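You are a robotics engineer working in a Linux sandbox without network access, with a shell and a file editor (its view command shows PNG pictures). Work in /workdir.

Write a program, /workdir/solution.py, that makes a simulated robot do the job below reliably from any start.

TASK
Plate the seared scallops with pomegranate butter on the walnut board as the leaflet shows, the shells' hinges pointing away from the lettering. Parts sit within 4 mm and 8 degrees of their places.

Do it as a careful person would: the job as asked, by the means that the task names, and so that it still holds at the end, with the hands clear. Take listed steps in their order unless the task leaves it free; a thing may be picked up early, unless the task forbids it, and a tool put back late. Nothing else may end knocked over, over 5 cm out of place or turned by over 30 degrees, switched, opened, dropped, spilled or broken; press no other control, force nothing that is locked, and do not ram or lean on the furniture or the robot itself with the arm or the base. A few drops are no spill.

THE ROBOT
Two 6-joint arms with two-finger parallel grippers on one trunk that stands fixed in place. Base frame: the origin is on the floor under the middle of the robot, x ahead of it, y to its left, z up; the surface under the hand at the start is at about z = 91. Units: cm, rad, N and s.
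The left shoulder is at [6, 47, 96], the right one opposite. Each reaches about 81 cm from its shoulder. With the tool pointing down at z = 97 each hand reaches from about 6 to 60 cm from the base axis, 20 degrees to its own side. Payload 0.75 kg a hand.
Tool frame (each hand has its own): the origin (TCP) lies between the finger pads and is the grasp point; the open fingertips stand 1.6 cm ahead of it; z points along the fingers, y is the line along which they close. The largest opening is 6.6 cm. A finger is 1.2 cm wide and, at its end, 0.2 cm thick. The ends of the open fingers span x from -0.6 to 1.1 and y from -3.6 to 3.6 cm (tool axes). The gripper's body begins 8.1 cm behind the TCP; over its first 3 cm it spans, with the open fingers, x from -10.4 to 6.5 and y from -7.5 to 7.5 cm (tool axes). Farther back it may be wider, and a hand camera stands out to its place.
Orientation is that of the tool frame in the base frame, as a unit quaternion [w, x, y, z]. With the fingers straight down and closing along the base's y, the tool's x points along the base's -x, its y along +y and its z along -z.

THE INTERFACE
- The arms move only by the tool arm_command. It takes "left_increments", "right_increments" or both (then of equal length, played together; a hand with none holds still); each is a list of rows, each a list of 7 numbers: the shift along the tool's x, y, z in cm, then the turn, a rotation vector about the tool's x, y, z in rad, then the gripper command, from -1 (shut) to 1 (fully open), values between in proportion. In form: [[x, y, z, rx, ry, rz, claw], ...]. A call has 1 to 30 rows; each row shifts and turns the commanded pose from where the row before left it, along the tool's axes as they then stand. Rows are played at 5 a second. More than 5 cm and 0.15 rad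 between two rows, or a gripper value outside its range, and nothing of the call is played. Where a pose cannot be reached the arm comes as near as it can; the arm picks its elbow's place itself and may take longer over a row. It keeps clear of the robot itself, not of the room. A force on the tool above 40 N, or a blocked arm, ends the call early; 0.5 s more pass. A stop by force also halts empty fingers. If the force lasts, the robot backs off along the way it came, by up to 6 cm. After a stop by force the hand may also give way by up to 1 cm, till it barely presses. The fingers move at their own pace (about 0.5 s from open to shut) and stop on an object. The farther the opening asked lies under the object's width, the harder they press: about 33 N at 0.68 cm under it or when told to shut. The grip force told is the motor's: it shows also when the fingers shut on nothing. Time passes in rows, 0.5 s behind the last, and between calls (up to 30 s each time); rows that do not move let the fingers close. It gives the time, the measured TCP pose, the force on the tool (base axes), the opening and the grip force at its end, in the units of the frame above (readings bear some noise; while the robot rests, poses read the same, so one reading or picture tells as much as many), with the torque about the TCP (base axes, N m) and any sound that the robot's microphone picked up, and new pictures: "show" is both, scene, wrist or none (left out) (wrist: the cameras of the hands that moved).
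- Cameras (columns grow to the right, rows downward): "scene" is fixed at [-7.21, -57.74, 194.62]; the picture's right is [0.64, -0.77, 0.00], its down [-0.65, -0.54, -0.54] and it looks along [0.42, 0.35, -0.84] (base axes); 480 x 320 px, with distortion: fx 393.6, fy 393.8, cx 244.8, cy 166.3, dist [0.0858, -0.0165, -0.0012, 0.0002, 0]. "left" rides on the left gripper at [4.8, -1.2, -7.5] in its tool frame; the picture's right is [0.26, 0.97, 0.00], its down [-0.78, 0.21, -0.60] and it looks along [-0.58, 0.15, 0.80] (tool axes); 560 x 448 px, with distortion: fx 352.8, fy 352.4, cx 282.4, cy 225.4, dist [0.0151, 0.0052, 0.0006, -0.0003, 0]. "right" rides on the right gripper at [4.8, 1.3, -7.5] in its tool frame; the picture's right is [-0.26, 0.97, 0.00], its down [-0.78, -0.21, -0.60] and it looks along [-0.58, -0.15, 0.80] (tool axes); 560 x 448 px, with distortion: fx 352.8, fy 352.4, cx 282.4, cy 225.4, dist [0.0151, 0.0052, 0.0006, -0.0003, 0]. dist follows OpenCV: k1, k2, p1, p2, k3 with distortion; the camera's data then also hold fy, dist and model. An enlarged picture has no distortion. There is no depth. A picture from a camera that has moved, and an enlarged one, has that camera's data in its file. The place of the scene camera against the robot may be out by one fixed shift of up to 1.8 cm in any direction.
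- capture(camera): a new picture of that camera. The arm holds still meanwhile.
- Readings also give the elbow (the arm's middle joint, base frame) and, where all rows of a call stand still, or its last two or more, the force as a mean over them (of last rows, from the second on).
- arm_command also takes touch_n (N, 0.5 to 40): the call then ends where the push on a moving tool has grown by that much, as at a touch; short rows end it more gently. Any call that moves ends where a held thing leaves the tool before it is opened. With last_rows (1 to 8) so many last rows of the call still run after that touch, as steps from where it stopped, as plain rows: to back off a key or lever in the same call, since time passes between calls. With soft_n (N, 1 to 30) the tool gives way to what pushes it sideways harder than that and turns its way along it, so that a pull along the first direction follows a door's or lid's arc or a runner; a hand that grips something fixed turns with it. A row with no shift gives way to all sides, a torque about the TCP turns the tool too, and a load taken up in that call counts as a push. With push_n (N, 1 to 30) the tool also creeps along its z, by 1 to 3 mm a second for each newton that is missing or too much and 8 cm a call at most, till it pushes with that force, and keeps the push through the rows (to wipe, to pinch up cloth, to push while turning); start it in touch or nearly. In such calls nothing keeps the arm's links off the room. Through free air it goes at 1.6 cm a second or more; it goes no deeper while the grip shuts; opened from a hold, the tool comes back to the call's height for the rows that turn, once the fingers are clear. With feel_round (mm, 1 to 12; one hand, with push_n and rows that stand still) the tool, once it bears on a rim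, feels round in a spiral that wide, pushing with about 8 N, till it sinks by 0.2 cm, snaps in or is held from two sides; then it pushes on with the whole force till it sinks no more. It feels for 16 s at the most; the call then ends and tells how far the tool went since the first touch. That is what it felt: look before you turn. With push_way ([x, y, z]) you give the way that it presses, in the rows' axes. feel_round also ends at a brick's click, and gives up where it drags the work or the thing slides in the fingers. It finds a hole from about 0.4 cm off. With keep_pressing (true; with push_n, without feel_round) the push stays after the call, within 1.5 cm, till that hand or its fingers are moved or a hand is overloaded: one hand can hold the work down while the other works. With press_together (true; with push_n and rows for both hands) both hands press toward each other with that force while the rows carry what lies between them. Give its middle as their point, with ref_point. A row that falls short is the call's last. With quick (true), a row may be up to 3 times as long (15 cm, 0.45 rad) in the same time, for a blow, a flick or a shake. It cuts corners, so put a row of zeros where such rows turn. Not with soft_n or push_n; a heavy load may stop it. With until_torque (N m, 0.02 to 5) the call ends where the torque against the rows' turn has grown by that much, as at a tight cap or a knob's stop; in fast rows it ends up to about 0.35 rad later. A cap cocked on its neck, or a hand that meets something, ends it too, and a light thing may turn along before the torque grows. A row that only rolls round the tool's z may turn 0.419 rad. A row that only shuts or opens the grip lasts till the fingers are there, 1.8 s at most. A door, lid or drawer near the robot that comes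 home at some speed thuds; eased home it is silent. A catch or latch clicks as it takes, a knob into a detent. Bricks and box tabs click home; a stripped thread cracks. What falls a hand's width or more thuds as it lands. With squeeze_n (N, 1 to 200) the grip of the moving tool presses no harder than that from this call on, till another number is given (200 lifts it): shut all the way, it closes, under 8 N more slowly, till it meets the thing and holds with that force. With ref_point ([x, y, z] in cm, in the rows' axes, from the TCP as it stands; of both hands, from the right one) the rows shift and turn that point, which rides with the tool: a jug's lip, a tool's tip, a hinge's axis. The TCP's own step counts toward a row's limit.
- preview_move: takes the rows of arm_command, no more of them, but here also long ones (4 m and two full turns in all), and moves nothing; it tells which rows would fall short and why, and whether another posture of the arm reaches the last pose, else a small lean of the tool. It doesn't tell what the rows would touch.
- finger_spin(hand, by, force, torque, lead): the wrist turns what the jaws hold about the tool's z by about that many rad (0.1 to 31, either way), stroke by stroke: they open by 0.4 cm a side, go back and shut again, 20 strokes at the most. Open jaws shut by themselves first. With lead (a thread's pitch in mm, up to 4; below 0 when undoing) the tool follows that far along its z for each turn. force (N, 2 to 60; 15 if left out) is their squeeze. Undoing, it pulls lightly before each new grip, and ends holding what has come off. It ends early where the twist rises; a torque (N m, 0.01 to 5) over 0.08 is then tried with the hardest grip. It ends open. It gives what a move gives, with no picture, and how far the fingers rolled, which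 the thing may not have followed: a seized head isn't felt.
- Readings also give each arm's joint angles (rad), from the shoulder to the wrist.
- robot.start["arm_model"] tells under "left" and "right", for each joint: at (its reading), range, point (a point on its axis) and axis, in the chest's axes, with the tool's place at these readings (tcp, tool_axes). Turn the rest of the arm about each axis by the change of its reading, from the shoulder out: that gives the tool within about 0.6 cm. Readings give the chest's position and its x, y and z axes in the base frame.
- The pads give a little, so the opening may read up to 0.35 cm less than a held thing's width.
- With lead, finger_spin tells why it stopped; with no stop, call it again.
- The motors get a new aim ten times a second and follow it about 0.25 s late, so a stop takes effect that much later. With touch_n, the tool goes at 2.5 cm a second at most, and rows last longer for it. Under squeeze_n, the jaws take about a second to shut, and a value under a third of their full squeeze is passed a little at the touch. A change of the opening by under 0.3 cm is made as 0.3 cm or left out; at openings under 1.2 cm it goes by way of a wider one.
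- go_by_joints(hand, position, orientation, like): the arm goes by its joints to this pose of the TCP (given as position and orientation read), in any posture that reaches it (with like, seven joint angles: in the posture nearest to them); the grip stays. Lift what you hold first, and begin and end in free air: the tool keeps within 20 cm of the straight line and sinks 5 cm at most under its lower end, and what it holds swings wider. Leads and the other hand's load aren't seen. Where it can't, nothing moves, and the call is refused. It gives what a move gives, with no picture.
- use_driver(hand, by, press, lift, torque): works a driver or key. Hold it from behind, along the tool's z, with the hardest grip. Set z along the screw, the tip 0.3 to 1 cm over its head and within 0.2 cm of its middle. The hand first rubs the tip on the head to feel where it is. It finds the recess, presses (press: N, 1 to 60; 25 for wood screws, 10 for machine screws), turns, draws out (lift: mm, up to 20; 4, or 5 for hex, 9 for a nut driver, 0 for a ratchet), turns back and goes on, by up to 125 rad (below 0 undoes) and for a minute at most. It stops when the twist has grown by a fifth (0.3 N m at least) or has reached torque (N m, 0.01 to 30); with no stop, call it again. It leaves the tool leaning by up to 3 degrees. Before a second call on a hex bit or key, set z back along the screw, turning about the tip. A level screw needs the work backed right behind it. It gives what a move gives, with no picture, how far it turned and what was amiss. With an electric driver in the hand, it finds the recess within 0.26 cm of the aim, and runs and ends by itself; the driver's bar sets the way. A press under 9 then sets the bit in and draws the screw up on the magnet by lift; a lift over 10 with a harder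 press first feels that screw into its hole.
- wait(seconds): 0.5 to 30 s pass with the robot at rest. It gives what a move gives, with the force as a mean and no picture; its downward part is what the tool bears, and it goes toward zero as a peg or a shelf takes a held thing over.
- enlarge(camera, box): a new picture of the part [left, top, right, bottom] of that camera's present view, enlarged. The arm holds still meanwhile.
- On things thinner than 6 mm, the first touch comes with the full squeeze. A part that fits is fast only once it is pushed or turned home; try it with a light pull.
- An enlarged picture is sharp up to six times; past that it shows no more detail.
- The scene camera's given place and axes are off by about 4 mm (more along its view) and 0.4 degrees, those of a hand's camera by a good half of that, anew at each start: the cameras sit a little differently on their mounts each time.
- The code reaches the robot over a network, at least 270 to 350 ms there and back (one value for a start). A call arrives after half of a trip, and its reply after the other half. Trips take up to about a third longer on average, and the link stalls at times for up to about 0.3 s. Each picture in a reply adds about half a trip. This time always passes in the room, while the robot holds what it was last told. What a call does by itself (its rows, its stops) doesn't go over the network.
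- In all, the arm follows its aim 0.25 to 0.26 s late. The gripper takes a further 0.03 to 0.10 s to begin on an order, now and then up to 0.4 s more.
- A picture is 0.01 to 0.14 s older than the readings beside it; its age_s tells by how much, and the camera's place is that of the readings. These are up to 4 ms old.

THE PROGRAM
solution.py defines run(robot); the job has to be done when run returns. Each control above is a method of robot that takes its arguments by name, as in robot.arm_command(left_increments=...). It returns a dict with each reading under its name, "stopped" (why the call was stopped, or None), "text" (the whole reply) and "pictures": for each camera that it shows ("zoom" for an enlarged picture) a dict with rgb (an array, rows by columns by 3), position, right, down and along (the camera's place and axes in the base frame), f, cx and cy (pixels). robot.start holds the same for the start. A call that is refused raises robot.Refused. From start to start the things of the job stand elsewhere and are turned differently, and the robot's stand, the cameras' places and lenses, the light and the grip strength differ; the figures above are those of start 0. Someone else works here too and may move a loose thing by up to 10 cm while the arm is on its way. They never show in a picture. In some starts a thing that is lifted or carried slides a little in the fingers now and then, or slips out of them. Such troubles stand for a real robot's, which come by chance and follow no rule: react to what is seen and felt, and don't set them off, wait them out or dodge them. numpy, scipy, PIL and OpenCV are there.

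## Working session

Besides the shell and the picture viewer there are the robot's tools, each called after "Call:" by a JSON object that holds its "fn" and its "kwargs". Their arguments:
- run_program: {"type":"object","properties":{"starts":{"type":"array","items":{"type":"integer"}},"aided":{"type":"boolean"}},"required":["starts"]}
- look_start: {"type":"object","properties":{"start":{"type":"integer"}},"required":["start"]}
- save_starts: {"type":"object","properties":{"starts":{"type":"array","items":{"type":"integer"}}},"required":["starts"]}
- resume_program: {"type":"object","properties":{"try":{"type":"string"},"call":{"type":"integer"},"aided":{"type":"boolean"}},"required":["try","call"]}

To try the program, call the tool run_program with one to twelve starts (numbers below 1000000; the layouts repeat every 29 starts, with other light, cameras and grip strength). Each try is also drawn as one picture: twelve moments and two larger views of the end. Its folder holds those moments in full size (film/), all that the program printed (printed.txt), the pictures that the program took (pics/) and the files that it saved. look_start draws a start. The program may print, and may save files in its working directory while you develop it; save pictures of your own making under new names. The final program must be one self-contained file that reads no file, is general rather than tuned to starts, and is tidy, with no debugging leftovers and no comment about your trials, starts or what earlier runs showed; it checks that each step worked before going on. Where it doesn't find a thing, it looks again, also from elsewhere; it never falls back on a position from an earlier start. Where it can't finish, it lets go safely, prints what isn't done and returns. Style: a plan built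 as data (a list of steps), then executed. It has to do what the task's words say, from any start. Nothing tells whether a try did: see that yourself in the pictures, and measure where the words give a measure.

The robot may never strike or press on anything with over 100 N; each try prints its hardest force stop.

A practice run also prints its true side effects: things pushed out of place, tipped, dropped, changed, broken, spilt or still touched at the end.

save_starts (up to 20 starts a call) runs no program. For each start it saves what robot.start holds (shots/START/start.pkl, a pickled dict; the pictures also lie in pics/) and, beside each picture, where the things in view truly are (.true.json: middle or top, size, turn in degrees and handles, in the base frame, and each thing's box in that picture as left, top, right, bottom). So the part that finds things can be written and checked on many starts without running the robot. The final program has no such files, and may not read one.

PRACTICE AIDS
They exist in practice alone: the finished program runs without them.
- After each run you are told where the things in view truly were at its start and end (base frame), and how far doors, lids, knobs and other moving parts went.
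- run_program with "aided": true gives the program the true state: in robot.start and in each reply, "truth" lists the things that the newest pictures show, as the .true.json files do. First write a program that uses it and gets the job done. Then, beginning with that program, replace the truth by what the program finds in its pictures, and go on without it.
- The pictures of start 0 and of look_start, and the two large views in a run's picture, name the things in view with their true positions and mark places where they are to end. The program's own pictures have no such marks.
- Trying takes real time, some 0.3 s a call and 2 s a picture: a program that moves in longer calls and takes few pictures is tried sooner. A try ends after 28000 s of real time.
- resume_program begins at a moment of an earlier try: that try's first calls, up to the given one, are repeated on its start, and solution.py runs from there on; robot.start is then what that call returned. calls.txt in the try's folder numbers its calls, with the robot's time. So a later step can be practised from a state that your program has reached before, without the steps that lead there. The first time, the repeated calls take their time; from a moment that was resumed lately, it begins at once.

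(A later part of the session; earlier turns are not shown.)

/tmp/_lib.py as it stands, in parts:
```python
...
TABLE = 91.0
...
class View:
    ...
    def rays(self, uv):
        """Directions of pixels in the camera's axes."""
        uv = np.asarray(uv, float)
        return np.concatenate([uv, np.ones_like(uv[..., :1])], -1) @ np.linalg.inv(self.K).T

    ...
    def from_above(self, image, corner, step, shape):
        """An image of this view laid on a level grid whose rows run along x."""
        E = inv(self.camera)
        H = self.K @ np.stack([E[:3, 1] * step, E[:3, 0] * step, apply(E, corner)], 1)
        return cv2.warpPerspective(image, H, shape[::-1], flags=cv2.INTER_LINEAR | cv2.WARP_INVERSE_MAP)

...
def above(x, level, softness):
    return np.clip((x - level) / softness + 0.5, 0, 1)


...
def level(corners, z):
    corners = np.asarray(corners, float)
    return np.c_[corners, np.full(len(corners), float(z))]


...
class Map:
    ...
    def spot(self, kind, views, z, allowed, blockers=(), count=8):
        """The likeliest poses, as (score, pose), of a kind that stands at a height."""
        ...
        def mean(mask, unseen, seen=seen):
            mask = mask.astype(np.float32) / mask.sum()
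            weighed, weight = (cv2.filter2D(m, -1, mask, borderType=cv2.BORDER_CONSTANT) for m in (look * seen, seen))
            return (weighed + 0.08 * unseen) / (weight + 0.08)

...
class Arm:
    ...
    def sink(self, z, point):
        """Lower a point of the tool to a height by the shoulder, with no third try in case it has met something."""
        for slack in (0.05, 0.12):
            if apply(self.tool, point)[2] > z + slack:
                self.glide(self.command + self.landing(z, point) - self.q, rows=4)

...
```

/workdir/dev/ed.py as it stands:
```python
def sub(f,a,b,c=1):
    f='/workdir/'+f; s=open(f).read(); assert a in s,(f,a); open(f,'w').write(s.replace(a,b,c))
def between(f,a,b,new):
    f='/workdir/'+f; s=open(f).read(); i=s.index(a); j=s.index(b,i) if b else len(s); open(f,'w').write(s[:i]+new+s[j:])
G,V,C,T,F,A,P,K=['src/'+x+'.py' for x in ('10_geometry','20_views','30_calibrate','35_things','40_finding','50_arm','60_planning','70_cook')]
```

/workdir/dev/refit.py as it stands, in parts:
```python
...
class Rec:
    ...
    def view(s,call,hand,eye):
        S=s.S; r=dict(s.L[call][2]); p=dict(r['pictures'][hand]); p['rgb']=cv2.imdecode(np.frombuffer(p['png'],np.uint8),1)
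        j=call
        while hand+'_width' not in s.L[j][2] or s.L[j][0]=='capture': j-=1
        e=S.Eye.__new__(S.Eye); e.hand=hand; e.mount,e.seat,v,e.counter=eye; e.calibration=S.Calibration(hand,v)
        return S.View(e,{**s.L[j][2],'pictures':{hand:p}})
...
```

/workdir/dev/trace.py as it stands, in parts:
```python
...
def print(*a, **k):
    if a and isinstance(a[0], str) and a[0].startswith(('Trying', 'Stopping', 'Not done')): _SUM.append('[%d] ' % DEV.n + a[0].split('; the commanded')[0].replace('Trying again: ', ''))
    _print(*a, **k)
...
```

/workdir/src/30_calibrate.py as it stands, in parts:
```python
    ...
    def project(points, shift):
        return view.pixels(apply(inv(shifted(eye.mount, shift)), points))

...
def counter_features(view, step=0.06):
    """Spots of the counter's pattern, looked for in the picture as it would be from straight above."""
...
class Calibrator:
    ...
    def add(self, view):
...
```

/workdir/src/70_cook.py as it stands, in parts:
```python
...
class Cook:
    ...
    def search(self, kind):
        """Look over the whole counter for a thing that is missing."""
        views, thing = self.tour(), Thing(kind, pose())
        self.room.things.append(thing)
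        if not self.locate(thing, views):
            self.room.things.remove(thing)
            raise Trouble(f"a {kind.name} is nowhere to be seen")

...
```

```bash
cd /workdir && cat mk.sh dev/trace.py dev/logger.py dev/refit.py; ls -la runs/022_start41 runs/022_start42 runs/022_start43 runs/022_start44; tail -12 runs/022_start41/calls.txt; sed -n 44,56p runs/022_start44/calls.txt
```

```text
#!/bin/sh
# mk.sh [extra dev files]: build solution.py for a development run
cd /workdir; cat src/*.py "$@" dev/logger.py > solution.py; python3 -m py_compile solution.py


# ---- development tracing (not part of the final program)
np.set_printoptions(precision=2, suppress=True, linewidth=200)
import os as _os
_os.makedirs('fits', exist_ok=True)
_SUM = []; _print = print
def print(*a, **k):
    if a and isinstance(a[0], str) and a[0].startswith(('Trying', 'Stopping', 'Not done')): _SUM.append('[%d] ' % DEV.n + a[0].split('; the commanded')[0].replace('Trying again: ', ''))
    _print(*a, **k)
def note(*a): print('[%d]' % DEV.n, *[np.round(x, 1) if isinstance(x, np.ndarray) else x for x in a], flush=True)
_measure = measure; _nfit = [0]; _FITS = []
def measure(kind, guess, views, *a, **k):
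    import sys
    f = _measure(kind, guess, views, *a, **k); _nfit[0] += 1; who = sys._getframe(1).f_code.co_name
    i = 1
    while who in ('confirm', 'confirm_unmoved', '<genexpr>', '<listcomp>', '<dictcomp>', 'measure_at_rest'): i += 1; who = sys._getframe(i).f_code.co_name
    d = (apply(f.pose, [0, 0, 0]) - guess[:3, 3]) * 10; r = np.degrees(rotvec(f.pose[:3, :3] @ guess[:3, :3].T))
    lk = likeness(kind, f.pose, views[0], a[1] if len(a) > 1 else ()) if 0 < len(views) < 5 else -1
    print('    fit%d %s %s at %s d %s r %s tilt %.1f share %.2f n %d like %.2f' % (_nfit[0], who, kind.name, f.pose[:3, 3], d.round(1), r.round(1), np.degrees(tilt_of(f.pose)), f.share, f.count, lk))
    _FITS.append(dict(n=_nfit[0], who=who, kind=kind.name, guess=guess, pose=f.pose, views=[(v.call, v.hand) for v in views], spread=a[0], others=[(t.kind.name, t.pose) for t in a[1]], rest=a[2:],
                      eyes={v.hand: (v.eye.mount, v.eye.seat, v.eye.calibration.values, v.eye.counter) for v in views}))
    _pickle.dump(_FITS, open('fits.pkl', 'wb'))
    if len(views) < 5:
        i = 0; tr = {id(t[1]): t[1:] for t in getattr(f, 'traces', [])}
        for j, v in enumerate(views):
            im = v.rgb[..., ::-1].copy()
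            if id(v) in tr:
                _, p, fo, _, w = tr[id(v)]
                for a_, b_, g in zip(v.project(apply(f.pose, p)), fo, f.close[i:i + len(p)]):
                    cv2.circle(im, tuple(b_.round().astype(int)), 1, (0, 255, 0) if g else (0, 0, 255), -1); cv2.circle(im, tuple(a_.round().astype(int)), 0, (255, 0, 0))
                i += len(p)
            cv2.imwrite('fits/%03d_%d_%s.jpg' % (_nfit[0], j, who), im)
    return f
def _traced(cls, name, before=None, after=None):
    f = getattr(cls, name)
    def g(s, *a, **k):
        if before: before(s, *a, **k)
        r = f(s, *a, **k)
        if after: after(s, r, *a, **k)
        return r
    setattr(cls, name, g)
_traced(Arm, 'look', None, lambda s, r: setattr(r, 'call', DEV.n))
def _desc(hand, T): return 'at %s span %d h %d t %d' % (T[:3, 3].round(1), np.linalg.norm(T[:3, 3] - 20 * T[:3, 2] - SHOULDER[hand]), np.degrees(np.arctan2(-T[1, 0], -T[0, 0])), np.degrees(np.arcsin(-T[2, 0])))
_traced(Cook, 'carry', lambda s, t, l: note('carry', t.kind.name, l.hand, _desc(l.hand, t.pose @ l.held), '->', _desc(l.hand, l.goal @ l.held)))
_traced(Cook, 'draw_out', lambda s, t, *a: note('draw out', t.pose[:3, 3]))
_traced(Cook, 'find_again', lambda s, t: note('find again', t.kind.name), None)
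_traced(Arm, 'set_fingers', None, lambda s, r, o, f: note('fingers', round(o, 2), '->', s.width, s.reply[s.hand + '_grasp_force']) if o == 0 else None)
_LAST = {}
_traced(Arm, 'close_in', None, lambda s, r, T, p, *a: _LAST.update(T=T, miss=s.miss(T, p), h=apply(s.tool, p)[2] - apply(T, p)[2]))
_traced(Arm, 'sink', None, lambda s, r, z, p: note('  sink: miss before %.1f at height %.1f; err' % (_LAST['miss'] * 10, _LAST['h'] * 10), (apply(s.tool, p) - apply(_LAST['T'], p)) * 10))


def _truth():
    for n, k, r in DEV.log[::-1]:
        if 'truth' in r and r.get('pictures'): return r['truth']
    return []
_NAMES = {'walnut serving board': 'board', 'shell dish': 'shell', 'seared king scallop': 'scallop', 'pomegranate butter pat': 'pat', 'pomegranate jelly cup': 'cup', 'lemon half': 'lemon'}
def _report(T, near=None):
    b = [t for t in T if t['name'] == 'walnut serving board']
    if not b: return
    B = flat(*b[0]['centre'][:2], 91, np.radians(b[0]['yaw']))
    for t in T:
        if t['name'] in _NAMES and t is not b[0]:
            p = apply(inv(B), t['centre'])
            if t['name'] == 'shell dish': p = p - 0.29 * rot_z(np.radians(t['yaw'] - b[0]['yaw']))[:, 1]
            site = min(RECESSES, key=lambda s: np.hypot(*(p[:2] - RECESSES[s][:2]))); d = p[:2] - RECESSES[site][:2]
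            if np.hypot(*d) < 3 and near in (None, site):
                print('  TRUE', site, _NAMES[t['name']], 'off mm', (d * 10).round(1), 'foot/top', np.array(t['foot_top_z']) - 91, 'yaw', t['yaw'] - b[0]['yaw'], 'tilt', t['tilt'])
_SEEN = {}; _N = Counter()
_traced(Cook, 'carry', lambda s, *a: _N.update(['carry']))
def _insp(s, r, top):
    for step in PLAN:
        for t in s.room.of(step.kind):
            o = inv(s.seat(step)) @ t.pose
            if apart(t.pose, top.pose) < 2 and np.linalg.norm(o[:2, 3]) < 2:
                note('seen', step.site, t.kind.name, o[:3, 3] * 10, 'tilt %.1f' % np.degrees(tilt_of(o)), '' if t.kind.round else 'yaw %.1f' % np.degrees(yaw_of(o)))
                _SEEN[step.site, t.kind.name] = np.linalg.norm(o[:2, 3]) * 10, ('' if t.kind.round else '/%.0f' % np.degrees(yaw_of(o))) + ('' if tilt_of(o) < .01 else 't%.0f' % np.degrees(tilt_of(o)))
                if t is top: site = step.site; _report(_truth(), site)
_traced(Cook, 'inspect', None, _insp)
_traced(Cook, 'review', lambda s: note('REVIEW'))
_traced(Cook, 'tour', lambda s: (note('TOUR'), DEV.n and _SUM.append('[%d] tour' % DEV.n)))
_traced(Cook, 'size_up', None, lambda s, r, t: note('sized up', t.kind.name, t.pose[:3, 3], 'tilt %.1f yaw %.1f' % tuple(np.degrees([tilt_of(t.pose), yaw_of(t.pose)]))))
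_run0 = run
def run(robot):
    _run0(robot); print('=== END')
    print(' ' * 3000 + 'SUMMARY carries %d' % _N['carry'], 'last seen:', *['%s %.1f%s' % (k[1][:3], v[0], v[1]) for k, v in sorted(_SEEN.items())]); print(*[l for l in _SUM], sep='\n'); T = robot.capture(camera='scene').get('truth')
    if T: _report(T)


_traced(Calibrator, 'solve', None, lambda s, r: note('calibrated: used %.2f board %.2f n %d' % (s.debug[1].mean(), (s.debug[0] > 92).mean(), len(s.debug[0])), np.percentile(s.debug[2].min(0), [50, 90]).round(2).tolist()))


# ---- development harness (not part of the final program)
import pickle as _pickle, traceback as _tb, time as _time
class _Logged:
    def __init__(s, robot):
        s._r = robot; s.start = robot.start; s.Refused = robot.Refused; s.log = []; s.n = 0
        s._add('start', None, robot.start)
    def _add(s, name, k, r):
        r = dict(r); r.pop('text', None) if name != 'arm_command' or not r.get('stopped') else None
        pics = {}
        for c, p in r.get('pictures', {}).items():
            p = dict(p); p['png'] = cv2.imencode('.png', p.pop('rgb'), [cv2.IMWRITE_PNG_COMPRESSION, 1])[1].tobytes(); pics[c] = p
        r['pictures'] = pics
        s.log.append((name, k, r))
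    def __getattr__(s, name):
        def f(**k):
            r = getattr(s._r, name)(**k); s.n += 1
            if r.get('stopped') or 'sound' in r.get('text', '') or 'heard' in r.get('text', ''):
                print('   [call %d]' % s.n, r.get('stopped'), [l for l in r['text'].split('\n') if 'sound' in l or 'heard' in l])
            s._add(name, k, r); return r
        return f
_run = run
def run(robot):
    global DEV
    DEV = lg = _Logged(robot); t = _time.time()
    try: _run(lg)
    except Exception: _tb.print_exc(file=__import__('sys').stdout); raise
    finally:
        _pickle.dump(lg.log, open('log.pkl', 'wb')); print('real s', round(_time.time() - t), 'calls', lg.n)
import sys; sys.path.insert(0,'/workdir/dev')
from data import *
class Rec:
    def __init__(s,S,run):
        s.S=S; s.L=pickle.load(open(run+'/log.pkl','rb')); s.F={f['n']:f for f in pickle.load(open(run+'/fits.pkl','rb'))}; s.kinds={k.name:k for k in S.KINDS}
    def view(s,call,hand,eye):
        S=s.S; r=dict(s.L[call][2]); p=dict(r['pictures'][hand]); p['rgb']=cv2.imdecode(np.frombuffer(p['png'],np.uint8),1)
        j=call
        while hand+'_width' not in s.L[j][2] or s.L[j][0]=='capture': j-=1
        e=S.Eye.__new__(S.Eye); e.hand=hand; e.mount,e.seat,v,e.counter=eye; e.calibration=S.Calibration(hand,v)
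        return S.View(e,{**s.L[j][2],'pictures':{hand:p}})
    def args(s,n):
        f=s.F[n]; return s.kinds[f['kind']],f['guess'],[s.view(c,h,f['eyes'][h]) for c,h in f['views']],f['spread'],[s.S.Thing(s.kinds[k],T) for k,T in f['others']],*f['rest']
    def truth(s,n):
        out=[]
        for c,h in s.F[n]['views']: out+=s.L[c][2].get('truth',[])
        return out
runs/022_start41:
total 1452
drwxr-xr-x  5 agent agent    4096 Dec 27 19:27 .
drwxr-xr-x 50 agent agent    4096 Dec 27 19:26 ..
-rw-r--r--  1 agent agent    1035 Jan  1  1970 calls.txt
drwxr-xr-x  2 agent agent    4096 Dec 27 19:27 film
-rw-r--r--  1 agent agent 1358522 Jan  1  1970 film.png
drwxr-xr-x  2 agent agent    4096 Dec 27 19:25 fits
drwxr-xr-x  2 agent agent    4096 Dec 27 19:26 pics
-rw-r--r--  1 agent agent       9 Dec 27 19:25 printed.txt
-rw-r--r--  1 agent agent   94683 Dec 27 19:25 solution.py

runs/022_start42:
total 1580
drwxr-xr-x  5 agent agent    4096 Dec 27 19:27 .
drwxr-xr-x 50 agent agent    4096 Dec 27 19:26 ..
-rw-r--r--  1 agent agent    1037 Jan  1  1970 calls.txt
drwxr-xr-x  2 agent agent    4096 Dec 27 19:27 film
-rw-r--r--  1 agent agent 1487039 Jan  1  1970 film.png
drwxr-xr-x  2 agent agent    4096 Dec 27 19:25 fits
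drwxr-xr-x  2 agent agent    4096 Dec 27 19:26 pics
-rw-r--r--  1 agent agent       9 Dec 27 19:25 printed.txt
-rw-r--r--  1 agent agent   94683 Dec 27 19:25 solution.py

runs/022_start43:
total 1644
drwxr-xr-x  5 agent agent    4096 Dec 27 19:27 .
drwxr-xr-x 50 agent agent    4096 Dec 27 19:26 ..
-rw-r--r--  1 agent agent    1037 Jan  1  1970 calls.txt
drwxr-xr-x  2 agent agent    4096 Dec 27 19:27 film
-rw-r--r--  1 agent agent 1552686 Jan  1  1970 film.png
drwxr-xr-x  2 agent agent    4096 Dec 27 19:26 fits
drwxr-xr-x  2 agent agent    4096 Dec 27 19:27 pics
-rw-r--r--  1 agent agent       9 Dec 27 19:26 printed.txt
-rw-r--r--  1 agent agent   94683 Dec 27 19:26 solution.py

runs/022_start44:
total 33796
drwxr-xr-x  5 agent agent     4096 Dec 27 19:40 .
drwxr-xr-x 50 agent agent     4096 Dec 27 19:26 ..
-rw-r--r--  1 agent agent    12487 Jan  1  1970 calls.txt
drwxr-xr-x  2 agent agent     4096 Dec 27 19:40 film
-rw-r--r--  1 agent agent  1466631 Jan  1  1970 film.png
drwxr-xr-x  2 agent agent    12288 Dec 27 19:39 fits
-rw-r--r--  1 agent agent    80684 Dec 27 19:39 fits.pkl
-rw-r--r--  1 agent agent 32866832 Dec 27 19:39 log.pkl
drwxr-xr-x  2 agent agent    12288 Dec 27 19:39 pics
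-rw-r--r--  1 agent agent    27208 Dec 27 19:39 printed.txt
-rw-r--r--  1 agent agent    94683 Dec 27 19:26 solution.py
40 99.6 s capture
41 105.8 s arm_command
42 106.1 s capture
43 109.3 s arm_command
44 109.7 s capture
45 113.7 s arm_command
46 114.0 s capture
47 120.6 s arm_command
48 120.9 s capture
49 127.8 s arm_command
50 129.5 s arm_command
51 134.3 s arm_command
44 112.0 s capture
45 116.0 s arm_command
46 116.3 s capture
47 123.0 s arm_command
48 123.3 s capture
49 130.4 s arm_command
50 132.0 s arm_command
51 136.9 s arm_command
52 168.8 s arm_command
53 175.7 s arm_command
54 176.8 s arm_command
55 178.7 s arm_command
56 180.5 s arm_command
```

```bash
cd /workdir && cp src/30_calibrate.py /tmp/30_old.py && cd dev && python3 - <<'E'
from ed import *
between(C,'def counter_features','def shared_spots','''def counter_features(view, step=0.06, tile=480, rim=40):
    """Spots of the counter's pattern, looked for tile by tile in the picture as it would be from straight above."""
    x, y, z = view.camera[:3, 3]
    half = int(1.7 * (z - TABLE) / step)
    corner, shape = np.array([x - half * step, y - half * step, TABLE]), (2 * half, 2 * half)
    grey = view.from_above(cv2.cvtColor(view.rgb, cv2.COLOR_RGB2GRAY), corner, step, shape)
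    mask = cv2.circle(np.zeros(shape, np.uint8), (half, half), half, 1, -1)
    mask = cv2.erode(mask & view.from_above(view.free.astype(np.uint8), corner, step, shape), np.ones((9, 9)))
    left, top, width, height = cv2.boundingRect(mask)
    sift, found = cv2.SIFT_create(contrastThreshold=0.015), []
    for row, column in itertools.product(range(top, top + height, tile), range(left, left + width, tile)):
        core = np.zeros_like(mask)
        core[row:row + tile, column:column + tile] = 1
        first = max(row - rim, 0), max(column - rim, 0)
        part = np.s_[first[0]:row + tile + rim, first[1]:column + tile + rim]
        if (mask & core).any():
            spots, codes = sift.detectAndCompute(grey[part], (mask & core)[part])
            found += [(spot.response, np.add(first, spot.pt[::-1]), codes[i]) for i, spot in enumerate(spots)]
    found = sorted(found, key=lambda spot: -spot[0])[:2500]
    places = corner + step * level(np.reshape([cell for _, cell, _ in found], (-1, 2)), 0)
    return view.rays(view.project(places)), np.array([code for _, _, code in found])


''')
E
cd .. && grep -n "^def between" -A8 dev/ed.py; for r in 44 34 39; do python3 dev/mem.py runs/022_start$r > /tmp/new$r.txt 2>&1; done; cp src/30_calibrate.py /tmp/30_new.py; cp /tmp/30_old.py src/30_calibrate.py;  for r in 44 34 39; do python3 dev/mem.py runs/022_start$r > /tmp/old$r.txt 2>&1; paste /tmp/old$r.txt /tmp/new$r.txt | column -t -s$'\t'; done; cp /tmp/30_new.py src/30_calibrate.py
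```

```text
3:def between(f,a,b,new):
4-    f='/workdir/'+f; s=open(f).read(); i=s.index(a); j=s.index(b,i) if b else len(s); open(f,'w').write(s[:i]+new+s[j:])
5-G,V,C,T,F,A,P,K=['src/'+x+'.py' for x in ('10_geometry','20_views','30_calibrate','35_things','40_finding','50_arm','60_planning','70_cook')]bash: column: command not found
bash: column: command not found
bash: column: command not found
```

```bash
cd /workdir; for r in 44 34 39; do paste /tmp/old$r.txt /tmp/new$r.txt; done
```

```text
views 22 129	views 22 129
calibrated 584 11.1 106 [0.21 0.34]	calibrated 257 12.0 107 [0.22 0.35]
surveyed 584 20.7	surveyed 257 21.1
leaflet [ 36.6 -23.4  91. ]	leaflet [ 36.6 -23.4  91. ]
board [48.03 10.67 91.  ]	board [48.03 10.68 91.  ]
tray [35.2 18.8 91. ]	tray [35.2 18.8 91. ]
slate [33.6 -3.6 91. ]	slate [33.6 -3.6 91. ]
shell [52.68 39.4  91.  ]	shell [52.68 39.41 91.  ]
shell [47.06 55.1  91.  ]	shell [47.06 55.11 91.  ]
shell [39.66 41.53 91.  ]	shell [39.66 41.54 91.  ]
scallop [35.28 18.75 91.4 ]	scallop [35.28 18.76 91.4 ]
scallop [35.08 11.59 91.4 ]	scallop [35.08 11.6  91.4 ]
scallop [35.45 25.95 91.4 ]	scallop [35.45 25.96 91.4 ]
butter pat [33.55 -3.95 91.7 ]	butter pat [33.54 -3.94 91.7 ]
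butter pat [ 42.44 -17.43  91.  ]	butter pat [ 36.3  -15.87  91.  ]
butter pat [ 36.3  -15.88  91.  ]	butter pat [ 42.44 -17.42  91.  ]
jelly cup [ 50.04 -12.94  91.  ]	jelly cup [ 50.04 -12.93  91.  ]
lemon half [ 30.94 -24.76  91.  ]	lemon half [ 30.93 -24.75  91.  ]
rail [ 56.98 -23.4   91.  ]	rail [ 56.99 -23.4   91.  ]
views 22 133	views 22 133
calibrated 645 11.2 112 [0.2  0.28]	calibrated 299 10.9 110 [0.21 0.28]
surveyed 645 21.3	surveyed 299 21.8
leaflet [ 30.8 -28.8  91. ]	leaflet [ 30.8 -28.8  91. ]
board [49.29  7.52 91.  ]	board [49.29  7.52 91.  ]
tray [34.4 14.2 91. ]	tray [34.4 14.2 91. ]
slate [35.8 -9.2 91. ]	slate [35.8 -9.2 91. ]
shell [33.44 31.8  91.  ]	shell [33.45 31.81 91.  ]
shell [49.9  33.42 91.  ]	shell [49.91 33.43 91.  ]
shell [37.84 47.28 91.  ]	shell [37.85 47.29 91.  ]
scallop [33.42 21.26 91.4 ]	scallop [33.42 21.26 91.4 ]
scallop [35.48  7.07 91.4 ]	scallop [35.49  7.07 91.4 ]
scallop [34.49 14.22 91.4 ]	scallop [34.49 14.22 91.4 ]
butter pat [ 31.08 -17.2   91.  ]	butter pat [ 31.08 -17.21  91.  ]
butter pat [ 46.26 -15.1   91.  ]	butter pat [ 46.26 -15.11  91.  ]
butter pat [ 44.9  -20.44  91.  ]	butter pat [ 44.9  -20.44  91.  ]
jelly cup [ 52.21 -22.51  91.  ]	jelly cup [ 52.21 -22.51  91.  ]
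lemon half [ 32.76 -23.29  91.  ]	lemon half [ 32.76 -23.3   91.  ]
rail [ 56.92 -28.8   91.  ]	rail [ 56.92 -28.8   91.  ]
views 22 129	views 22 129
calibrated 565 10.0 102 [0.19 0.25]	calibrated 245 9.4 101 [0.19 0.26]
surveyed 565 19.1	surveyed 247 19.0
leaflet [ 35.4 -18.6  91. ]	leaflet [ 35.4 -18.8  91. ]
board [48.06 15.87 91.  ]	board [48.06 15.87 91.  ]
tray [34.6 24.  91. ]	tray [34.6 24.  91. ]
slate [32.6 -2.4 91. ]	slate [32.6 -2.4 91. ]
shell [49.89 57.3  91.  ]	shell [49.89 57.29 91.  ]
shell [35.28 42.52 91.  ]	shell [35.28 42.51 91.  ]
shell [37.15 56.61 91.  ]	shell [37.15 56.6  91.  ]
scallop [34.62 24.15 91.4 ]	scallop [34.63 24.14 91.4 ]
scallop [34.53 31.32 91.4 ]	scallop [34.53 31.31 91.4 ]
scallop [34.62 16.92 91.4 ]	scallop [34.63 16.91 91.4 ]
butter pat [36.39 -4.   91.5 ]	butter pat [36.39 -4.   91.5 ]
butter pat [ 31.71 -17.21  91.  ]	butter pat [ 31.71 -17.21  91.  ]
butter pat [29.1  9.4 91. ]	butter pat [29.1   9.39 91.  ]
jelly cup [50.52 -9.2  91.  ]	jelly cup [50.52 -9.21 91.  ]
lemon half [43.53 -8.97 91.  ]	lemon half [43.52 -8.97 91.  ]
rail [ 55.7 -18.6  91. ]	rail [ 55.69 -18.8   91.  ]
```

```bash
cd /workdir; grep -v "^    fit" runs/022_start34/printed.txt | grep -v fingers | cut -c1-170
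```

```text
[0] TOUR
[51] calibrated: used 1.00 board 0.05 n 4165 [0.2, 0.28]
[51] carry shell left at [29.9 31.9 93.8] span 37 h -2 t -14 -> at [52.7 22.  95.2] span 52 h -177 t -15
[59]   sink: miss before 0.1 at height 7.3; err [ 0.1 -0.   0.1]
[71]   sink: miss before 0.5 at height 7.2; err [-0.   0.4  0.7]
[77] seen shell 1 shell [ 0.9 -1.4 -0. ] tilt 0.0 yaw -0.3
[77] carry shell left at [41.2 45.  94. ] span 33 h -33 t 21 -> at [53.7 13.4 95.4] span 55 h 2 t 22
Trying again: the shell is not where it was.
[87] find again shell
[99] sized up shell [38.2 41.3 91. ] tilt 0.0 yaw -119.7
[99] carry shell left at [41.7 39.3 94. ] span 33 h -29 t 21 -> at [53.7 13.4 95.4] span 55 h 2 t 22
[107]   sink: miss before 0.7 at height 8.0; err [-0.6 -1.1 -0.8]
[116]   sink: miss before 0.3 at height 6.1; err [ 0.4  0.2 -0.2]
[122] seen shell 2 shell [-0.3 -1.3  0. ] tilt 0.0 yaw -1.6
[122] draw out [49.9 33.4 91. ]
[131]   sink: miss before 0.4 at height 6.6; err [-0.2 -0.6  0.8]
[143] sized up shell [48.6 33.4 91. ] tilt 0.0 yaw -61.2
[143] carry shell left at [52.2 35.4 94. ] span 41 h 28 t 37 -> at [54.1  4.7 95.4] span 57 h 2 t 38
Trying again: the shell is not where it was.
[152] find again shell
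[164] sized up shell [48.6 33.4 91. ] tilt 0.0 yaw -61.1
[164] carry shell left at [52.2 35.4 94. ] span 41 h 28 t 37 -> at [54.1  4.7 95.4] span 57 h 2 t 38
[172]   sink: miss before 0.7 at height 6.1; err [-0.2  0.4 -0.1]
[181]   sink: miss before 0.3 at height 8.2; err [ 0.1 -0.5  1.8]
[187] seen shell 3 shell [0.8 0.6 0. ] tilt 0.0 yaw 1.5
[187] carry scallop left at [33.5 21.2 94.4] span 38 h -45 t 12 -> at [49.2 21.8 96.5] span 50 h -33 t 12
[196]   sink: miss before 0.6 at height 6.3; err [ 0.8  0.6 -1.5]
[211]   sink: miss before 1.4 at height 4.3; err [ 1.7 -0.3  1.1]
[218] seen shell 1 shell [ 1.  -1.2 -0. ] tilt 0.0 yaw -0.3
[218] seen shell 1 scallop [ 1.4  0.2 -0. ] tilt 0.0 
[218] carry scallop left at [34.5 14.1 94.4] span 43 h -53 t 11 -> at [49.6 13.2 96.5] span 54 h -42 t 12
[230]   sink: miss before 0.6 at height 6.4; err [-0.7  0.2 -0.9]
[244]   sink: miss before 2.2 at height 2.5; err [2.5 0.6 1.9]
[251] seen shell 2 shell [ 0.4 -1.4 -0. ] tilt 0.0 yaw -1.7
[251] seen shell 2 scallop [-0.3  1.  -0. ] tilt 0.0 
[251] carry scallop left at [49.8 13.2 96.5] span 54 h -32 t 11 -> at [49.6 13.1 96.5] span 54 h -42 t 12
[263]   sink: miss before 0.3 at height 4.5; err [-0.6  0.3  0.2]
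[276]   sink: miss before 0.2 at height 5.4; err [ 0.  -0.2  1.2]
[283] seen shell 2 shell [ 0.3 -1.3  0. ] tilt 0.0 yaw -1.8
[283] seen shell 2 scallop [ 0.5 -1.5 -0. ] tilt 0.0 
[283] carry scallop left at [35.3  7.3 94.5] span 42 h -53 t 29 -> at [49.9  4.6 96.6] span 54 h -51 t 29
[294]   sink: miss before 1.1 at height 6.5; err [ 0.1  0.1 -0.6]
[307]   sink: miss before 0.7 at height 1.3; err [-0.6 -0.5  1.3]
[314] seen shell 3 shell [ 1.3  0.4 -0. ] tilt 0.0 yaw 1.4
[314] seen shell 3 scallop [ 0.5 -1.9 -0. ] tilt 0.0 
[314] carry scallop left at [49.7  4.6 96.6] span 53 h -51 t 30 -> at [49.9  4.6 96.6] span 54 h -51 t 29
[327]   sink: miss before 0.6 at height 4.1; err [-0.3 -0.9 -1. ]
[340]   sink: miss before 0.1 at height 2.2; err [-0.1  0.5  1.5]
[347] seen shell 3 shell [ 1.4  0.3 -0. ] tilt 0.0 yaw 1.7
[347] seen shell 3 scallop [ 1.7 -0.6 -0. ] tilt 0.0 
[347] carry butter pat right at [ 31.2 -17.2  93. ] span 40 h 0 t 12 -> at [29.   2.1 93. ] span 52 h 63 t 12
[355]   sink: miss before 0.6 at height 5.8; err [-0.1 -0.1  0.2]
[369]   sink: miss before 0.5 at height 4.2; err [-0.2  0.9  0.1]
[375] carry butter pat left at [29.   2.1 93. ] span 49 h -63 t 11 -> at [49.2 21.8 98.1] span 51 h -51 t 12
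[385]   sink: miss before 0.9 at height 5.9; err [-0.5  0.6 -1.7]
[398]   sink: miss before 0.5 at height 1.6; err [0.4 0.3 0.1]
[405] seen shell 1 shell [ 1.1 -1.1 -0. ] tilt 0.0 yaw -0.4
[405] seen shell 1 scallop [ 1.4  0.1 -0. ] tilt 0.0 
[405] seen shell 1 butter pat [ 0.6 -0.4 -0. ] tilt 0.0 
[405] carry butter pat right at [ 45.2 -19.9  92.9] span 54 h 62 t -15 -> at [29.4 -5.7 92.9] span 54 h 36 t -14
[417]   sink: miss before 0.5 at height 5.7; err [0.3 0.  0.5]
[431]   sink: miss before 0.6 at height 2.7; err [0.9 0.7 2. ]
[438] carry butter pat left at [29.  -5.8 93.1] span 52 h -71 t 21 -> at [49.4 13.2 98.2] span 51 h -42 t 22
[449]   sink: miss before 0.8 at height 5.1; err [-0.8 -0.4  1.1]
[462]   sink: miss before 0.4 at height 4.8; err [-0.6  0.6  0. ]
[469] seen shell 2 shell [ 0.2 -1.4 -0. ] tilt 0.0 yaw -1.7
[469] seen shell 2 scallop [ 0.7 -1.6 -0. ] tilt 0.0 
[469] seen shell 2 butter pat [-0.6 -2.4 -0. ] tilt 0.0 
[469] carry butter pat left at [49.4 13.2 98.1] span 55 h -41 t 12 -> at [49.6 13.1 98.1] span 55 h -42 t 12
[477]   sink: miss before 0.7 at height 6.1; err [-0.9  1.4 -1.2]
[494]   sink: miss before 0.3 at height 1.6; err [ 0.1 -0.2  1.5]
[501] seen shell 2 shell [ 0.  -1.3 -0. ] tilt 0.0 yaw -1.8
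[501] seen shell 2 scallop [ 0.4 -1.4 -0. ] tilt 0.0 
[501] seen shell 2 butter pat [ 1.3 -0.9 -0. ] tilt 0.0 
[501] carry butter pat right at [ 45.9 -15.3  93.1] span 41 h 27 t 38 -> at [49.8  4.1 98.2] span 57 h 56 t 38
[513]   sink: miss before 0.7 at height 6.4; err [-1.2 -0.5 -1.3]
[527]   sink: miss before 1.4 at height 1.5; err [-1.4  0.1  1.6]
[533] seen shell 3 shell [ 1.   0.1 -0. ] tilt 0.0 yaw 1.8
[533] seen shell 3 scallop [ 2.1 -0.6 -0. ] tilt 0.0 
[533] seen shell 3 butter pat [ 0.3 -2.1 -0. ] tilt 0.0 
[533] carry butter pat left at [49.6  4.6 98.2] span 54 h -41 t 30 -> at [49.8  4.5 98.2] span 54 h -51 t 29
[546]   sink: miss before 0.7 at height 5.6; err [ 0.6  1.5 -1.5]
[561]   sink: miss before 1.2 at height 2.4; err [-0.  -1.1  1.1]
[568] seen shell 3 shell [ 1.1  0.5 -0. ] tilt 0.0 yaw 1.6
[568] seen shell 3 scallop [ 1.5 -0.3 -0. ] tilt 0.0 
[568] seen shell 3 butter pat [ 3.3 -1.4 -0. ] tilt 0.0 
[568] carry butter pat left at [49.7  4.3 98.2] span 54 h -51 t 30 -> at [49.8  4.6 98.2] span 54 h -51 t 29
[579]   sink: miss before 0.7 at height 7.1; err [ 0.2  0.1 -2.4]
[591]   sink: miss before 0.5 at height 4.7; err [-1.5 -0.4  0.5]
[598] seen shell 3 shell [ 1.1  0.3 -0. ] tilt 0.0 yaw 1.4
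[598] seen shell 3 scallop [ 1.  0. -0.] tilt 0.0 
[598] seen shell 3 butter pat [ 1.5 -2.2 -0. ] tilt 0.0 
[598] carry butter pat left at [49.6  4.5 98.2] span 54 h -42 t 30 -> at [49.9  4.6 98.2] span 54 h -51 t 29
[608]   sink: miss before 0.4 at height 5.8; err [ 0.2 -0.1  1.1]
[626]   sink: miss before 0.4 at height 3.1; err [-1.1 -1.3  2.2]
[633] seen shell 3 shell [ 1.3  0.3 -0. ] tilt 0.0 yaw 1.4
[633] seen shell 3 scallop [ 1.4  0.2 -0. ] tilt 0.0 
[633] seen shell 3 butter pat [ 2.6 -2.1 -0. ] tilt 0.0 
[633] carry jelly cup right at [ 52.  -22.3  95. ] span 52 h -45 t 34 -> at [51.8 -3.2 96.4] span 54 h 47 t 34
[644]   sink: miss before 0.6 at height 6.0; err [ 0.8  0.7 -0.1]
[659]   sink: miss before 0.4 at height 2.3; err [1.1 0.6 2.1]
[666] seen jelly cup jelly cup [-0.4  0.2 -0. ] tilt 0.0 
[666] carry lemon half right at [ 32.7 -23.2  94.5] span 39 h -45 t 22 -> at [47.8 -8.2 95.9] span 52 h 47 t 22
[673]   sink: miss before 0.8 at height 7.0; err [-0.7  0.5  0.7]
[689]   sink: miss before 2.1 at height 4.9; err [ 0.1 -0.7  0.4]
[696] seen lemon half lemon half [-0.   0.1 -0. ] tilt 0.0 
[696] REVIEW
[703] seen shell 1 shell [ 0.8 -1.2 -0. ] tilt 0.0 yaw -0.2
[703] seen shell 1 scallop [ 0.9  0.3 -0. ] tilt 0.0 
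[703] seen shell 1 butter pat [ 0.  -0.5 -0. ] tilt 0.0 
[707] seen shell 2 shell [-0.4 -1.3 -0. ] tilt 0.0 yaw -1.7
[707] seen shell 2 scallop [-0.4 -1.5 -0. ] tilt 0.0 
[707] seen shell 2 butter pat [ 1.1 -0.8 -0. ] tilt 0.0 
[712] seen shell 3 shell [ 0.9  0.1 -0. ] tilt 0.0 yaw 1.4
[712] seen shell 3 scallop [ 0.8 -0.2 -0. ] tilt 0.0 
[712] seen shell 3 butter pat [ 2.3 -2.1 -0. ] tilt 0.0 
[716] seen jelly cup jelly cup [-1.6  0.4 -0. ] tilt 0.0 
[722] seen lemon half lemon half [-0.3 -0.1 -0. ] tilt 0.0 
=== END
                                                                                                                                                                          
[85] the shell is not where it was.
[150] the shell is not where it was.
real s 1123 calls 725
```

```bash
cd /workdir; grep -n -B8 -A12 "Trying" runs/022_start37/printed.txt | cut -c1-170; tail -3 runs/022_start37/printed.txt | sed 's/^ *//'
```

```text
49-[112] fingers 0 -> 3.69 22.0
50-    fit35 feel_for shell at [43.64 10.99 94.24] d [-0.1  0.3  0.4] r [ 0.7 -0.2  0.1] tilt 1.7 share 0.85 n 46 like 0.83
51-    fit36 feel_for shell at [43.65 10.99 94.2 ] d [0.  0.3 6. ] r [ 0.8 -0.3  0.2] tilt 1.7 share 0.85 n 46 like 0.83
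52-    fit37 feel_for shell at [43.76 10.92 92.91] d [ 1.1 -0.4 -0.9] r [ 0.1 -4.6 -0.4] tilt 6.1 share 0.31 n 55 like 0.87
53-    fit38 feel_for shell at [30.04 42.6  92.94] d [-0.5  0.2  0.5] r [-0.2  0.3  0.3] tilt 5.1 share 0.62 n 48 like 0.68
54-    fit39 feel_for shell at [29.99 42.59 92.94] d [-1.   0.2  6.5] r [-0.4  4.3  0.2] tilt 2.5 share 0.62 n 48 like 0.69
55-    fit40 feel_for shell at [30.11 42.59 91.8 ] d [0.2 0.2 1.1] r [ 0.9 -1.  -0. ] tilt 6.0 share 0.21 n 57 like 0.66
56-[126]   sink: miss before 0.3 at height 3.9; err [-0.2 -0.1  1. ]
57:Trying again: the board is not where it was.
58-[129] find again board
59-    fit41 size_up board at [43.07 -0.25 91.  ] d [0.7 3.5 0. ] r [-0.  -0.  -0.5] tilt 0.0 share 0.40 n 605 like 0.93
60-    fit42 size_up board at [42.87 -0.26 91.  ] d [-1.9 -0.  -0. ] r [-0.  -0.  -0.1] tilt 0.0 share 0.44 n 587 like 0.93
61-    fit43 size_up board at [42.99 14.07 91.  ] d [-0.1 -1.3 -0. ] r [ 0.  -0.  -0.7] tilt 0.0 share 0.83 n 672 like 0.92
62-    fit44 size_up board at [42.99 14.07 91.  ] d [ 0.  0. -0.] r [ 0. -0. -0.] tilt 0.0 share 0.83 n 672 like 0.92
63-[141] sized up board [43.  14.1 91. ] tilt 0.0 yaw -90.7
64-[141] find again shell
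65-    fit45 size_up shell at [29.68 42.61 91.07] d [-1.2  0.1  0.7] r [-0.   0.8 -2.8] tilt 0.8 share 0.97 n 320 like 1.00
66-    fit46 size_up shell at [29.71 42.6  91.  ] d [ 0.  -0.1  0. ] r [-0.  0.  0.] tilt 0.0 share 0.98 n 321 like 1.00
67-    fit47 size_up shell at [29.68 42.61 91.07] d [0.8 0.1 0.7] r [-0.   0.8 -2.8] tilt 0.8 share 0.97 n 320 like 1.00
68-    fit48 size_up shell at [29.71 42.6  91.  ] d [ 0.  -0.1  0. ] r [-0.  0.  0.] tilt 0.0 share 0.98 n 321 like 1.00
69-[153] sized up shell [29.7 42.6 91. ] tilt 0.0 yaw -72.8
SUMMARY carries 12 last seen: jel 1.5 lem 1.8 but 0.7 sca 0.6 she 0.4/-0 but 0.8 sca 1.0 she 0.8/-0 but 1.3 sca 1.6 she 0.7/0
[127] the board is not where it was.
real s 747 calls 446
```

```bash
cd /workdir; head -30 runs/022_start37/printed.txt | cut -c1-170; cat > dev/errs.py <<'E'
import re,sys,glob,numpy as np
np.set_printoptions(precision=1,suppress=True,linewidth=200)
rows=[]
for f in sorted(sum([glob.glob(g+'/printed.txt') for g in sys.argv[1:]],[])):
    last={}; cur=None; sink=None
    for l in open(f):
        m=re.match(r'\[(\d+)\] carry (.*) (left|right) at .* -> at \[(.*)\] span (\d+) h (-?\d+) t (-?\d+)',l)
        if m: cur=m; base=dict(last); continue
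        if l.startswith('Trying') or 'REVIEW' in l: cur=None
        m=re.search(r'sink: .* err \[(.*)\]',l)
        if m: sink=np.array(m[1].split(),float)
        m=re.match(r'\[\d+\] seen (shell \d|jelly cup|lemon half) (.*) \[(.*)\] tilt',l)
        if m:
            o=np.array(m[3].split(),float)[:2]; last[m[1],m[2]]=o
            if cur and cur[2]==m[2]:
                b={'scallop':'shell','butter pat':'scallop'}.get(m[2]); g=base.get((m[1],b),np.zeros(2))/2
                e=o-g; w=np.array([e[1],-e[0]]); h=np.radians(int(cur[6])); R=np.array([[np.cos(h),np.sin(h)],[-np.sin(h),np.cos(h)]])
                rows.append((m[2],cur[3],int(cur[7]),int(cur[6]),int(cur[5]),R@w,R@(w-sink[:2]),f.split('/')[1],cur[1],sink[2],w)); cur=None
for k in ('shell','scallop','butter pat','jelly cup','lemon half'):
    r=[x for x in rows if x[0]==k]
    if not r: continue
    print(k,len(r),'rms',np.sqrt(np.mean([x[5]**2 for x in r],0)),'less sink',np.sqrt(np.mean([x[6]**2 for x in r],0)))
    for lo,hi in ((-40,-8),(-8,8),(8,18),(18,27),(27,60)):
      for hand in ('left','right'):
        q=np.array([x[6] for x in r if lo<=x[2]<hi and x[1]==hand])
        if len(q): print('   tilt',lo,hi,hand,len(q),'mean',q.mean(0),'sd',q.std(0))
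    for x in r:
        if np.linalg.norm(x[5])>2: print('      ',*x)
E
python3 dev/errs.py 'runs/02[012]_*'
```

```text
[0] TOUR
[51] calibrated: used 1.00 board 0.01 n 3567 [0.18, 0.26]
    fit1 survey rail at [ 50.88 -22.8   91.  ] d [-3.2  0.  -0. ] r [ 0.  -0.  -0.3] tilt 0.0 share 0.78 n 1039 like -1.00
    fit2 survey board at [43.01 14.04 91.  ] d [ 0.1 -1.6  0. ] r [-0.  -0.  -0.7] tilt 0.0 share 0.86 n 2921 like -1.00
    fit3 survey board at [43.01 14.04 91.  ] d [ 0. -0.  0.] r [-0. -0. -0.] tilt 0.0 share 0.86 n 2921 like -1.00
    fit4 survey shell at [43.24 39.8  91.  ] d [ 0.4 -0.   0. ] r [-0.   0.  -0.2] tilt 0.0 share 1.00 n 684 like -1.00
    fit5 survey shell at [43.24 39.8  91.  ] d [ 0. -0.  0.] r [-0.  0.  0.] tilt 0.0 share 1.00 n 684 like -1.00
    fit6 survey shell at [42.03 58.99 91.  ] d [ 0.3 -0.1  0. ] r [-0.   0.  -4.5] tilt 0.0 share 1.00 n 559 like -1.00
    fit7 survey shell at [42.03 58.99 91.  ] d [-0.  0.  0.] r [-0.  0. -0.] tilt 0.0 share 1.00 n 560 like -1.00
    fit8 survey shell at [29.72 42.61 91.  ] d [-0.8  0.1  0. ] r [-0.   0.  -1.5] tilt 0.0 share 0.97 n 461 like -1.00
    fit9 survey shell at [29.72 42.61 91.  ] d [-0.  0.  0.] r [-0.  0.  0.] tilt 0.0 share 0.97 n 462 like -1.00
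    fit10 survey scallop at [28.26 28.75 91.2 ] d [ 0.6 -0.5  0. ] r [0. 0. 0.] tilt 0.0 share 0.84 n 170 like -1.00
    fit11 survey scallop at [28.24 28.72 91.4 ] d [-0.2 -0.3 -0. ] r [-0. -0.  0.] tilt 0.0 share 0.88 n 170 like -1.00
    fit12 survey scallop at [28.33 21.52 91.2 ] d [ 1.3 -0.8  0. ] r [-0. -0. -0.] tilt 0.0 share 0.82 n 130 like -1.00
    fit13 survey scallop at [28.31 21.51 91.4 ] d [-0.2 -0.2 -0. ] r [-0.  0. -0.] tilt 0.0 share 0.84 n 130 like -1.00
    fit14 survey scallop at [28.32 14.35 91.2 ] d [ 1.2 -0.5  0. ] r [-0. -0. -0.] tilt 0.0 share 0.81 n 173 like -1.00
    fit15 survey scallop at [28.31 14.36 91.4 ] d [-0.1  0.  -0. ] r [-0. -0. -0.] tilt 0.0 share 0.82 n 173 like -1.00
    fit16 survey butter pat at [33.47 -0.55 91.52] d [-1.3  0.5  1.7] r [ 1.3 23.3  0. ] tilt 23.4 share 0.95 n 360 like -1.00
    fit17 survey butter pat at [ 36.96 -15.5   91.04] d [ 3.6 -3.  -3.1] r [-2.9 -1.7 -0. ] tilt 3.4 share 0.98 n 565 like -1.00
    fit18 survey butter pat at [ 36.95 -15.47  91.  ] d [ 0.2 -0.2  0. ] r [-0. -0.  0.] tilt 0.0 share 0.98 n 566 like -1.00
    fit19 survey butter pat at [24.47 -1.13 91.03] d [ 2.7  2.7 -3.2] r [ 4.6 -3.4 -0. ] tilt 5.7 share 0.95 n 265 like -1.00
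    fit20 survey butter pat at [24.43 -1.19 91.  ] d [0.1 0.2 0. ] r [ 0. -0. -0.] tilt 0.0 share 0.95 n 266 like -1.00
    fit21 survey jelly cup at [ 46.14 -13.81  91.  ] d [-2.6  1.9 -0. ] r [-0. -0.  0.] tilt 0.0 share 0.85 n 674 like -1.00
    fit22 survey jelly cup at [ 46.14 -13.81  91.  ] d [ 0.  0. -0.] r [-0. -0.  0.] tilt 0.0 share 0.85 n 674 like -1.00
    fit23 survey lemon half at [ 28.87 -17.67  91.  ] d [ 0.7 -0.7  0. ] r [-0. -0.  0.] tilt 0.0 share 1.00 n 427 like -1.00
    fit24 survey lemon half at [ 28.87 -17.67  91.  ] d [ 0. -0.  0.] r [-0. -0.  0.] tilt 0.0 share 1.00 n 427 like -1.00
[51] carry shell left at [46.8 41.8 94. ] span 39 h 29 t 21 -> at [47.8 28.3 95.4] span 43 h 0 t 22
[58]   sink: miss before 0.4 at height 7.1; err [-0.2  0.1 -1.1]
[59] fingers 0 -> 3.69 22.2
    fit25 feel_for shell at [43.81 28.28 94.36] d [-0.1  0.1  0.6] r [-0.  -0.6  0.1] tilt 3.0 share 0.87 n 45 like 0.82
shell 51 rms [0.7 0.8] less sink [0.9 0.7]
   tilt -40 -8 left 7 mean [0.6 0.3] sd [1.4 1.3]
   tilt -8 8 left 1 mean [-0.7 -1.1] sd [0. 0.]
   tilt 18 27 left 30 mean [-0.2 -0.3] sd [0.7 0.5]
   tilt 27 60 left 13 mean [-0.3 -0.1] sd [0.6 0.5]
scallop 59 rms [1.1 0.8] less sink [0.7 0.6]
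   tilt 8 18 left 45 mean [ 0.2 -0.3] sd [0.6 0.5]
   tilt 18 27 left 4 mean [ 0.2 -0.1] sd [0.1 0.3]
   tilt 18 27 right 3 mean [0.3 0.5] sd [0.2 0.1]
   tilt 27 60 left 7 mean [-0.2 -0.3] sd [0.8 0.7]
       scallop right 22 53 54 [ 2.3 -0. ] [0.  0.3] 020_start40 215 2.8 [1.4 1.8]
       scallop left 12 -36 50 [ 2.1 -0.9] [-0.1 -0.4] 021_start61 141 1.7 [ 1.1 -1.9]
       scallop left 29 -51 54 [-1.3 -1.8] [-1.3 -1. ] 022_start34 283 1.3 [-2.2 -0.1]
       scallop left 12 -36 49 [ 1.8 -1.5] [ 1.5 -1.2] 022_start39 190 2.4 [ 0.6 -2.3]
       scallop left 12 -46 52 [3.  0.9] [ 0.7 -0. ] 022_start44 187 1.3 [ 2.7 -1.6]
       scallop left 12 -27 42 [1.4 1.7] [1.2 0.4] 022_start45 189 1.9 [2.  0.9]
butter pat 62 rms [0.9 1. ] less sink [0.6 0.6]
   tilt -40 -8 right 2 mean [1.2 0.2] sd [0.1 0. ]
   tilt 8 18 left 27 mean [-0.1 -0. ] sd [0.7 0.7]
   tilt 18 27 left 7 mean [-0.3 -0.2] sd [0.6 0.4]
   tilt 27 60 left 22 mean [-0.  -0.2] sd [0.5 0.6]
   tilt 27 60 right 4 mean [-0.1 -0. ] sd [0.4 0.4]
       butter pat left 29 -51 54 [ 1.1 -2.3] [ 0.2 -1.6] 022_start34 533 1.1 [-1.1 -2.2]
       butter pat left 29 -51 54 [-0.7 -2.1] [-0.1 -0.6] 022_start34 568 0.5 [-2.1 -0.8]
       butter pat left 29 -51 54 [ 0.3 -3. ] [-0.  -1.3] 022_start34 598 2.2 [-2.1 -2.1]
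       butter pat left 12 -27 52 [0.5 2.4] [0.7 2.6] 022_start45 362 1.4 [1.5 1.9]
       butter pat left 12 -27 52 [ 1.9 -0.9] [ 0.6 -0.1] 022_start45 400 1.4 [ 1.3 -1.6]
       butter pat left 38 -45 51 [ 2.3 -0.4] [ 0.8 -0.4] 022_start90 406 2.1 [ 1.3 -1.9]
jelly cup 16 rms [0.9 0.4] less sink [1.1 0.5]
   tilt 8 18 right 2 mean [-1.9 -0. ] sd [0.2 0.3]
   tilt 27 60 left 2 mean [-1.7  0.3] sd [1.1 0.5]
   tilt 27 60 right 12 mean [0.1 0.1] sd [0.6 0.5]
       jelly cup right 34 53 55 [-2.1 -0.1] [ 0.3 -0.1] 022_start37 354 0.1 [-1.2 -1.7]
lemon half 16 rms [0.8 0.6] less sink [0.8 0.5]
   tilt -40 -8 right 4 mean [-0.4  0.3] sd [0.3 0.6]
   tilt 8 18 right 1 mean [-0.3  0.6] sd [0. 0.]
   tilt 18 27 right 7 mean [0.1 0.3] sd [1.  0.4]
   tilt 27 60 right 4 mean [-0.2  0.2] sd [0.5 0.4]
```

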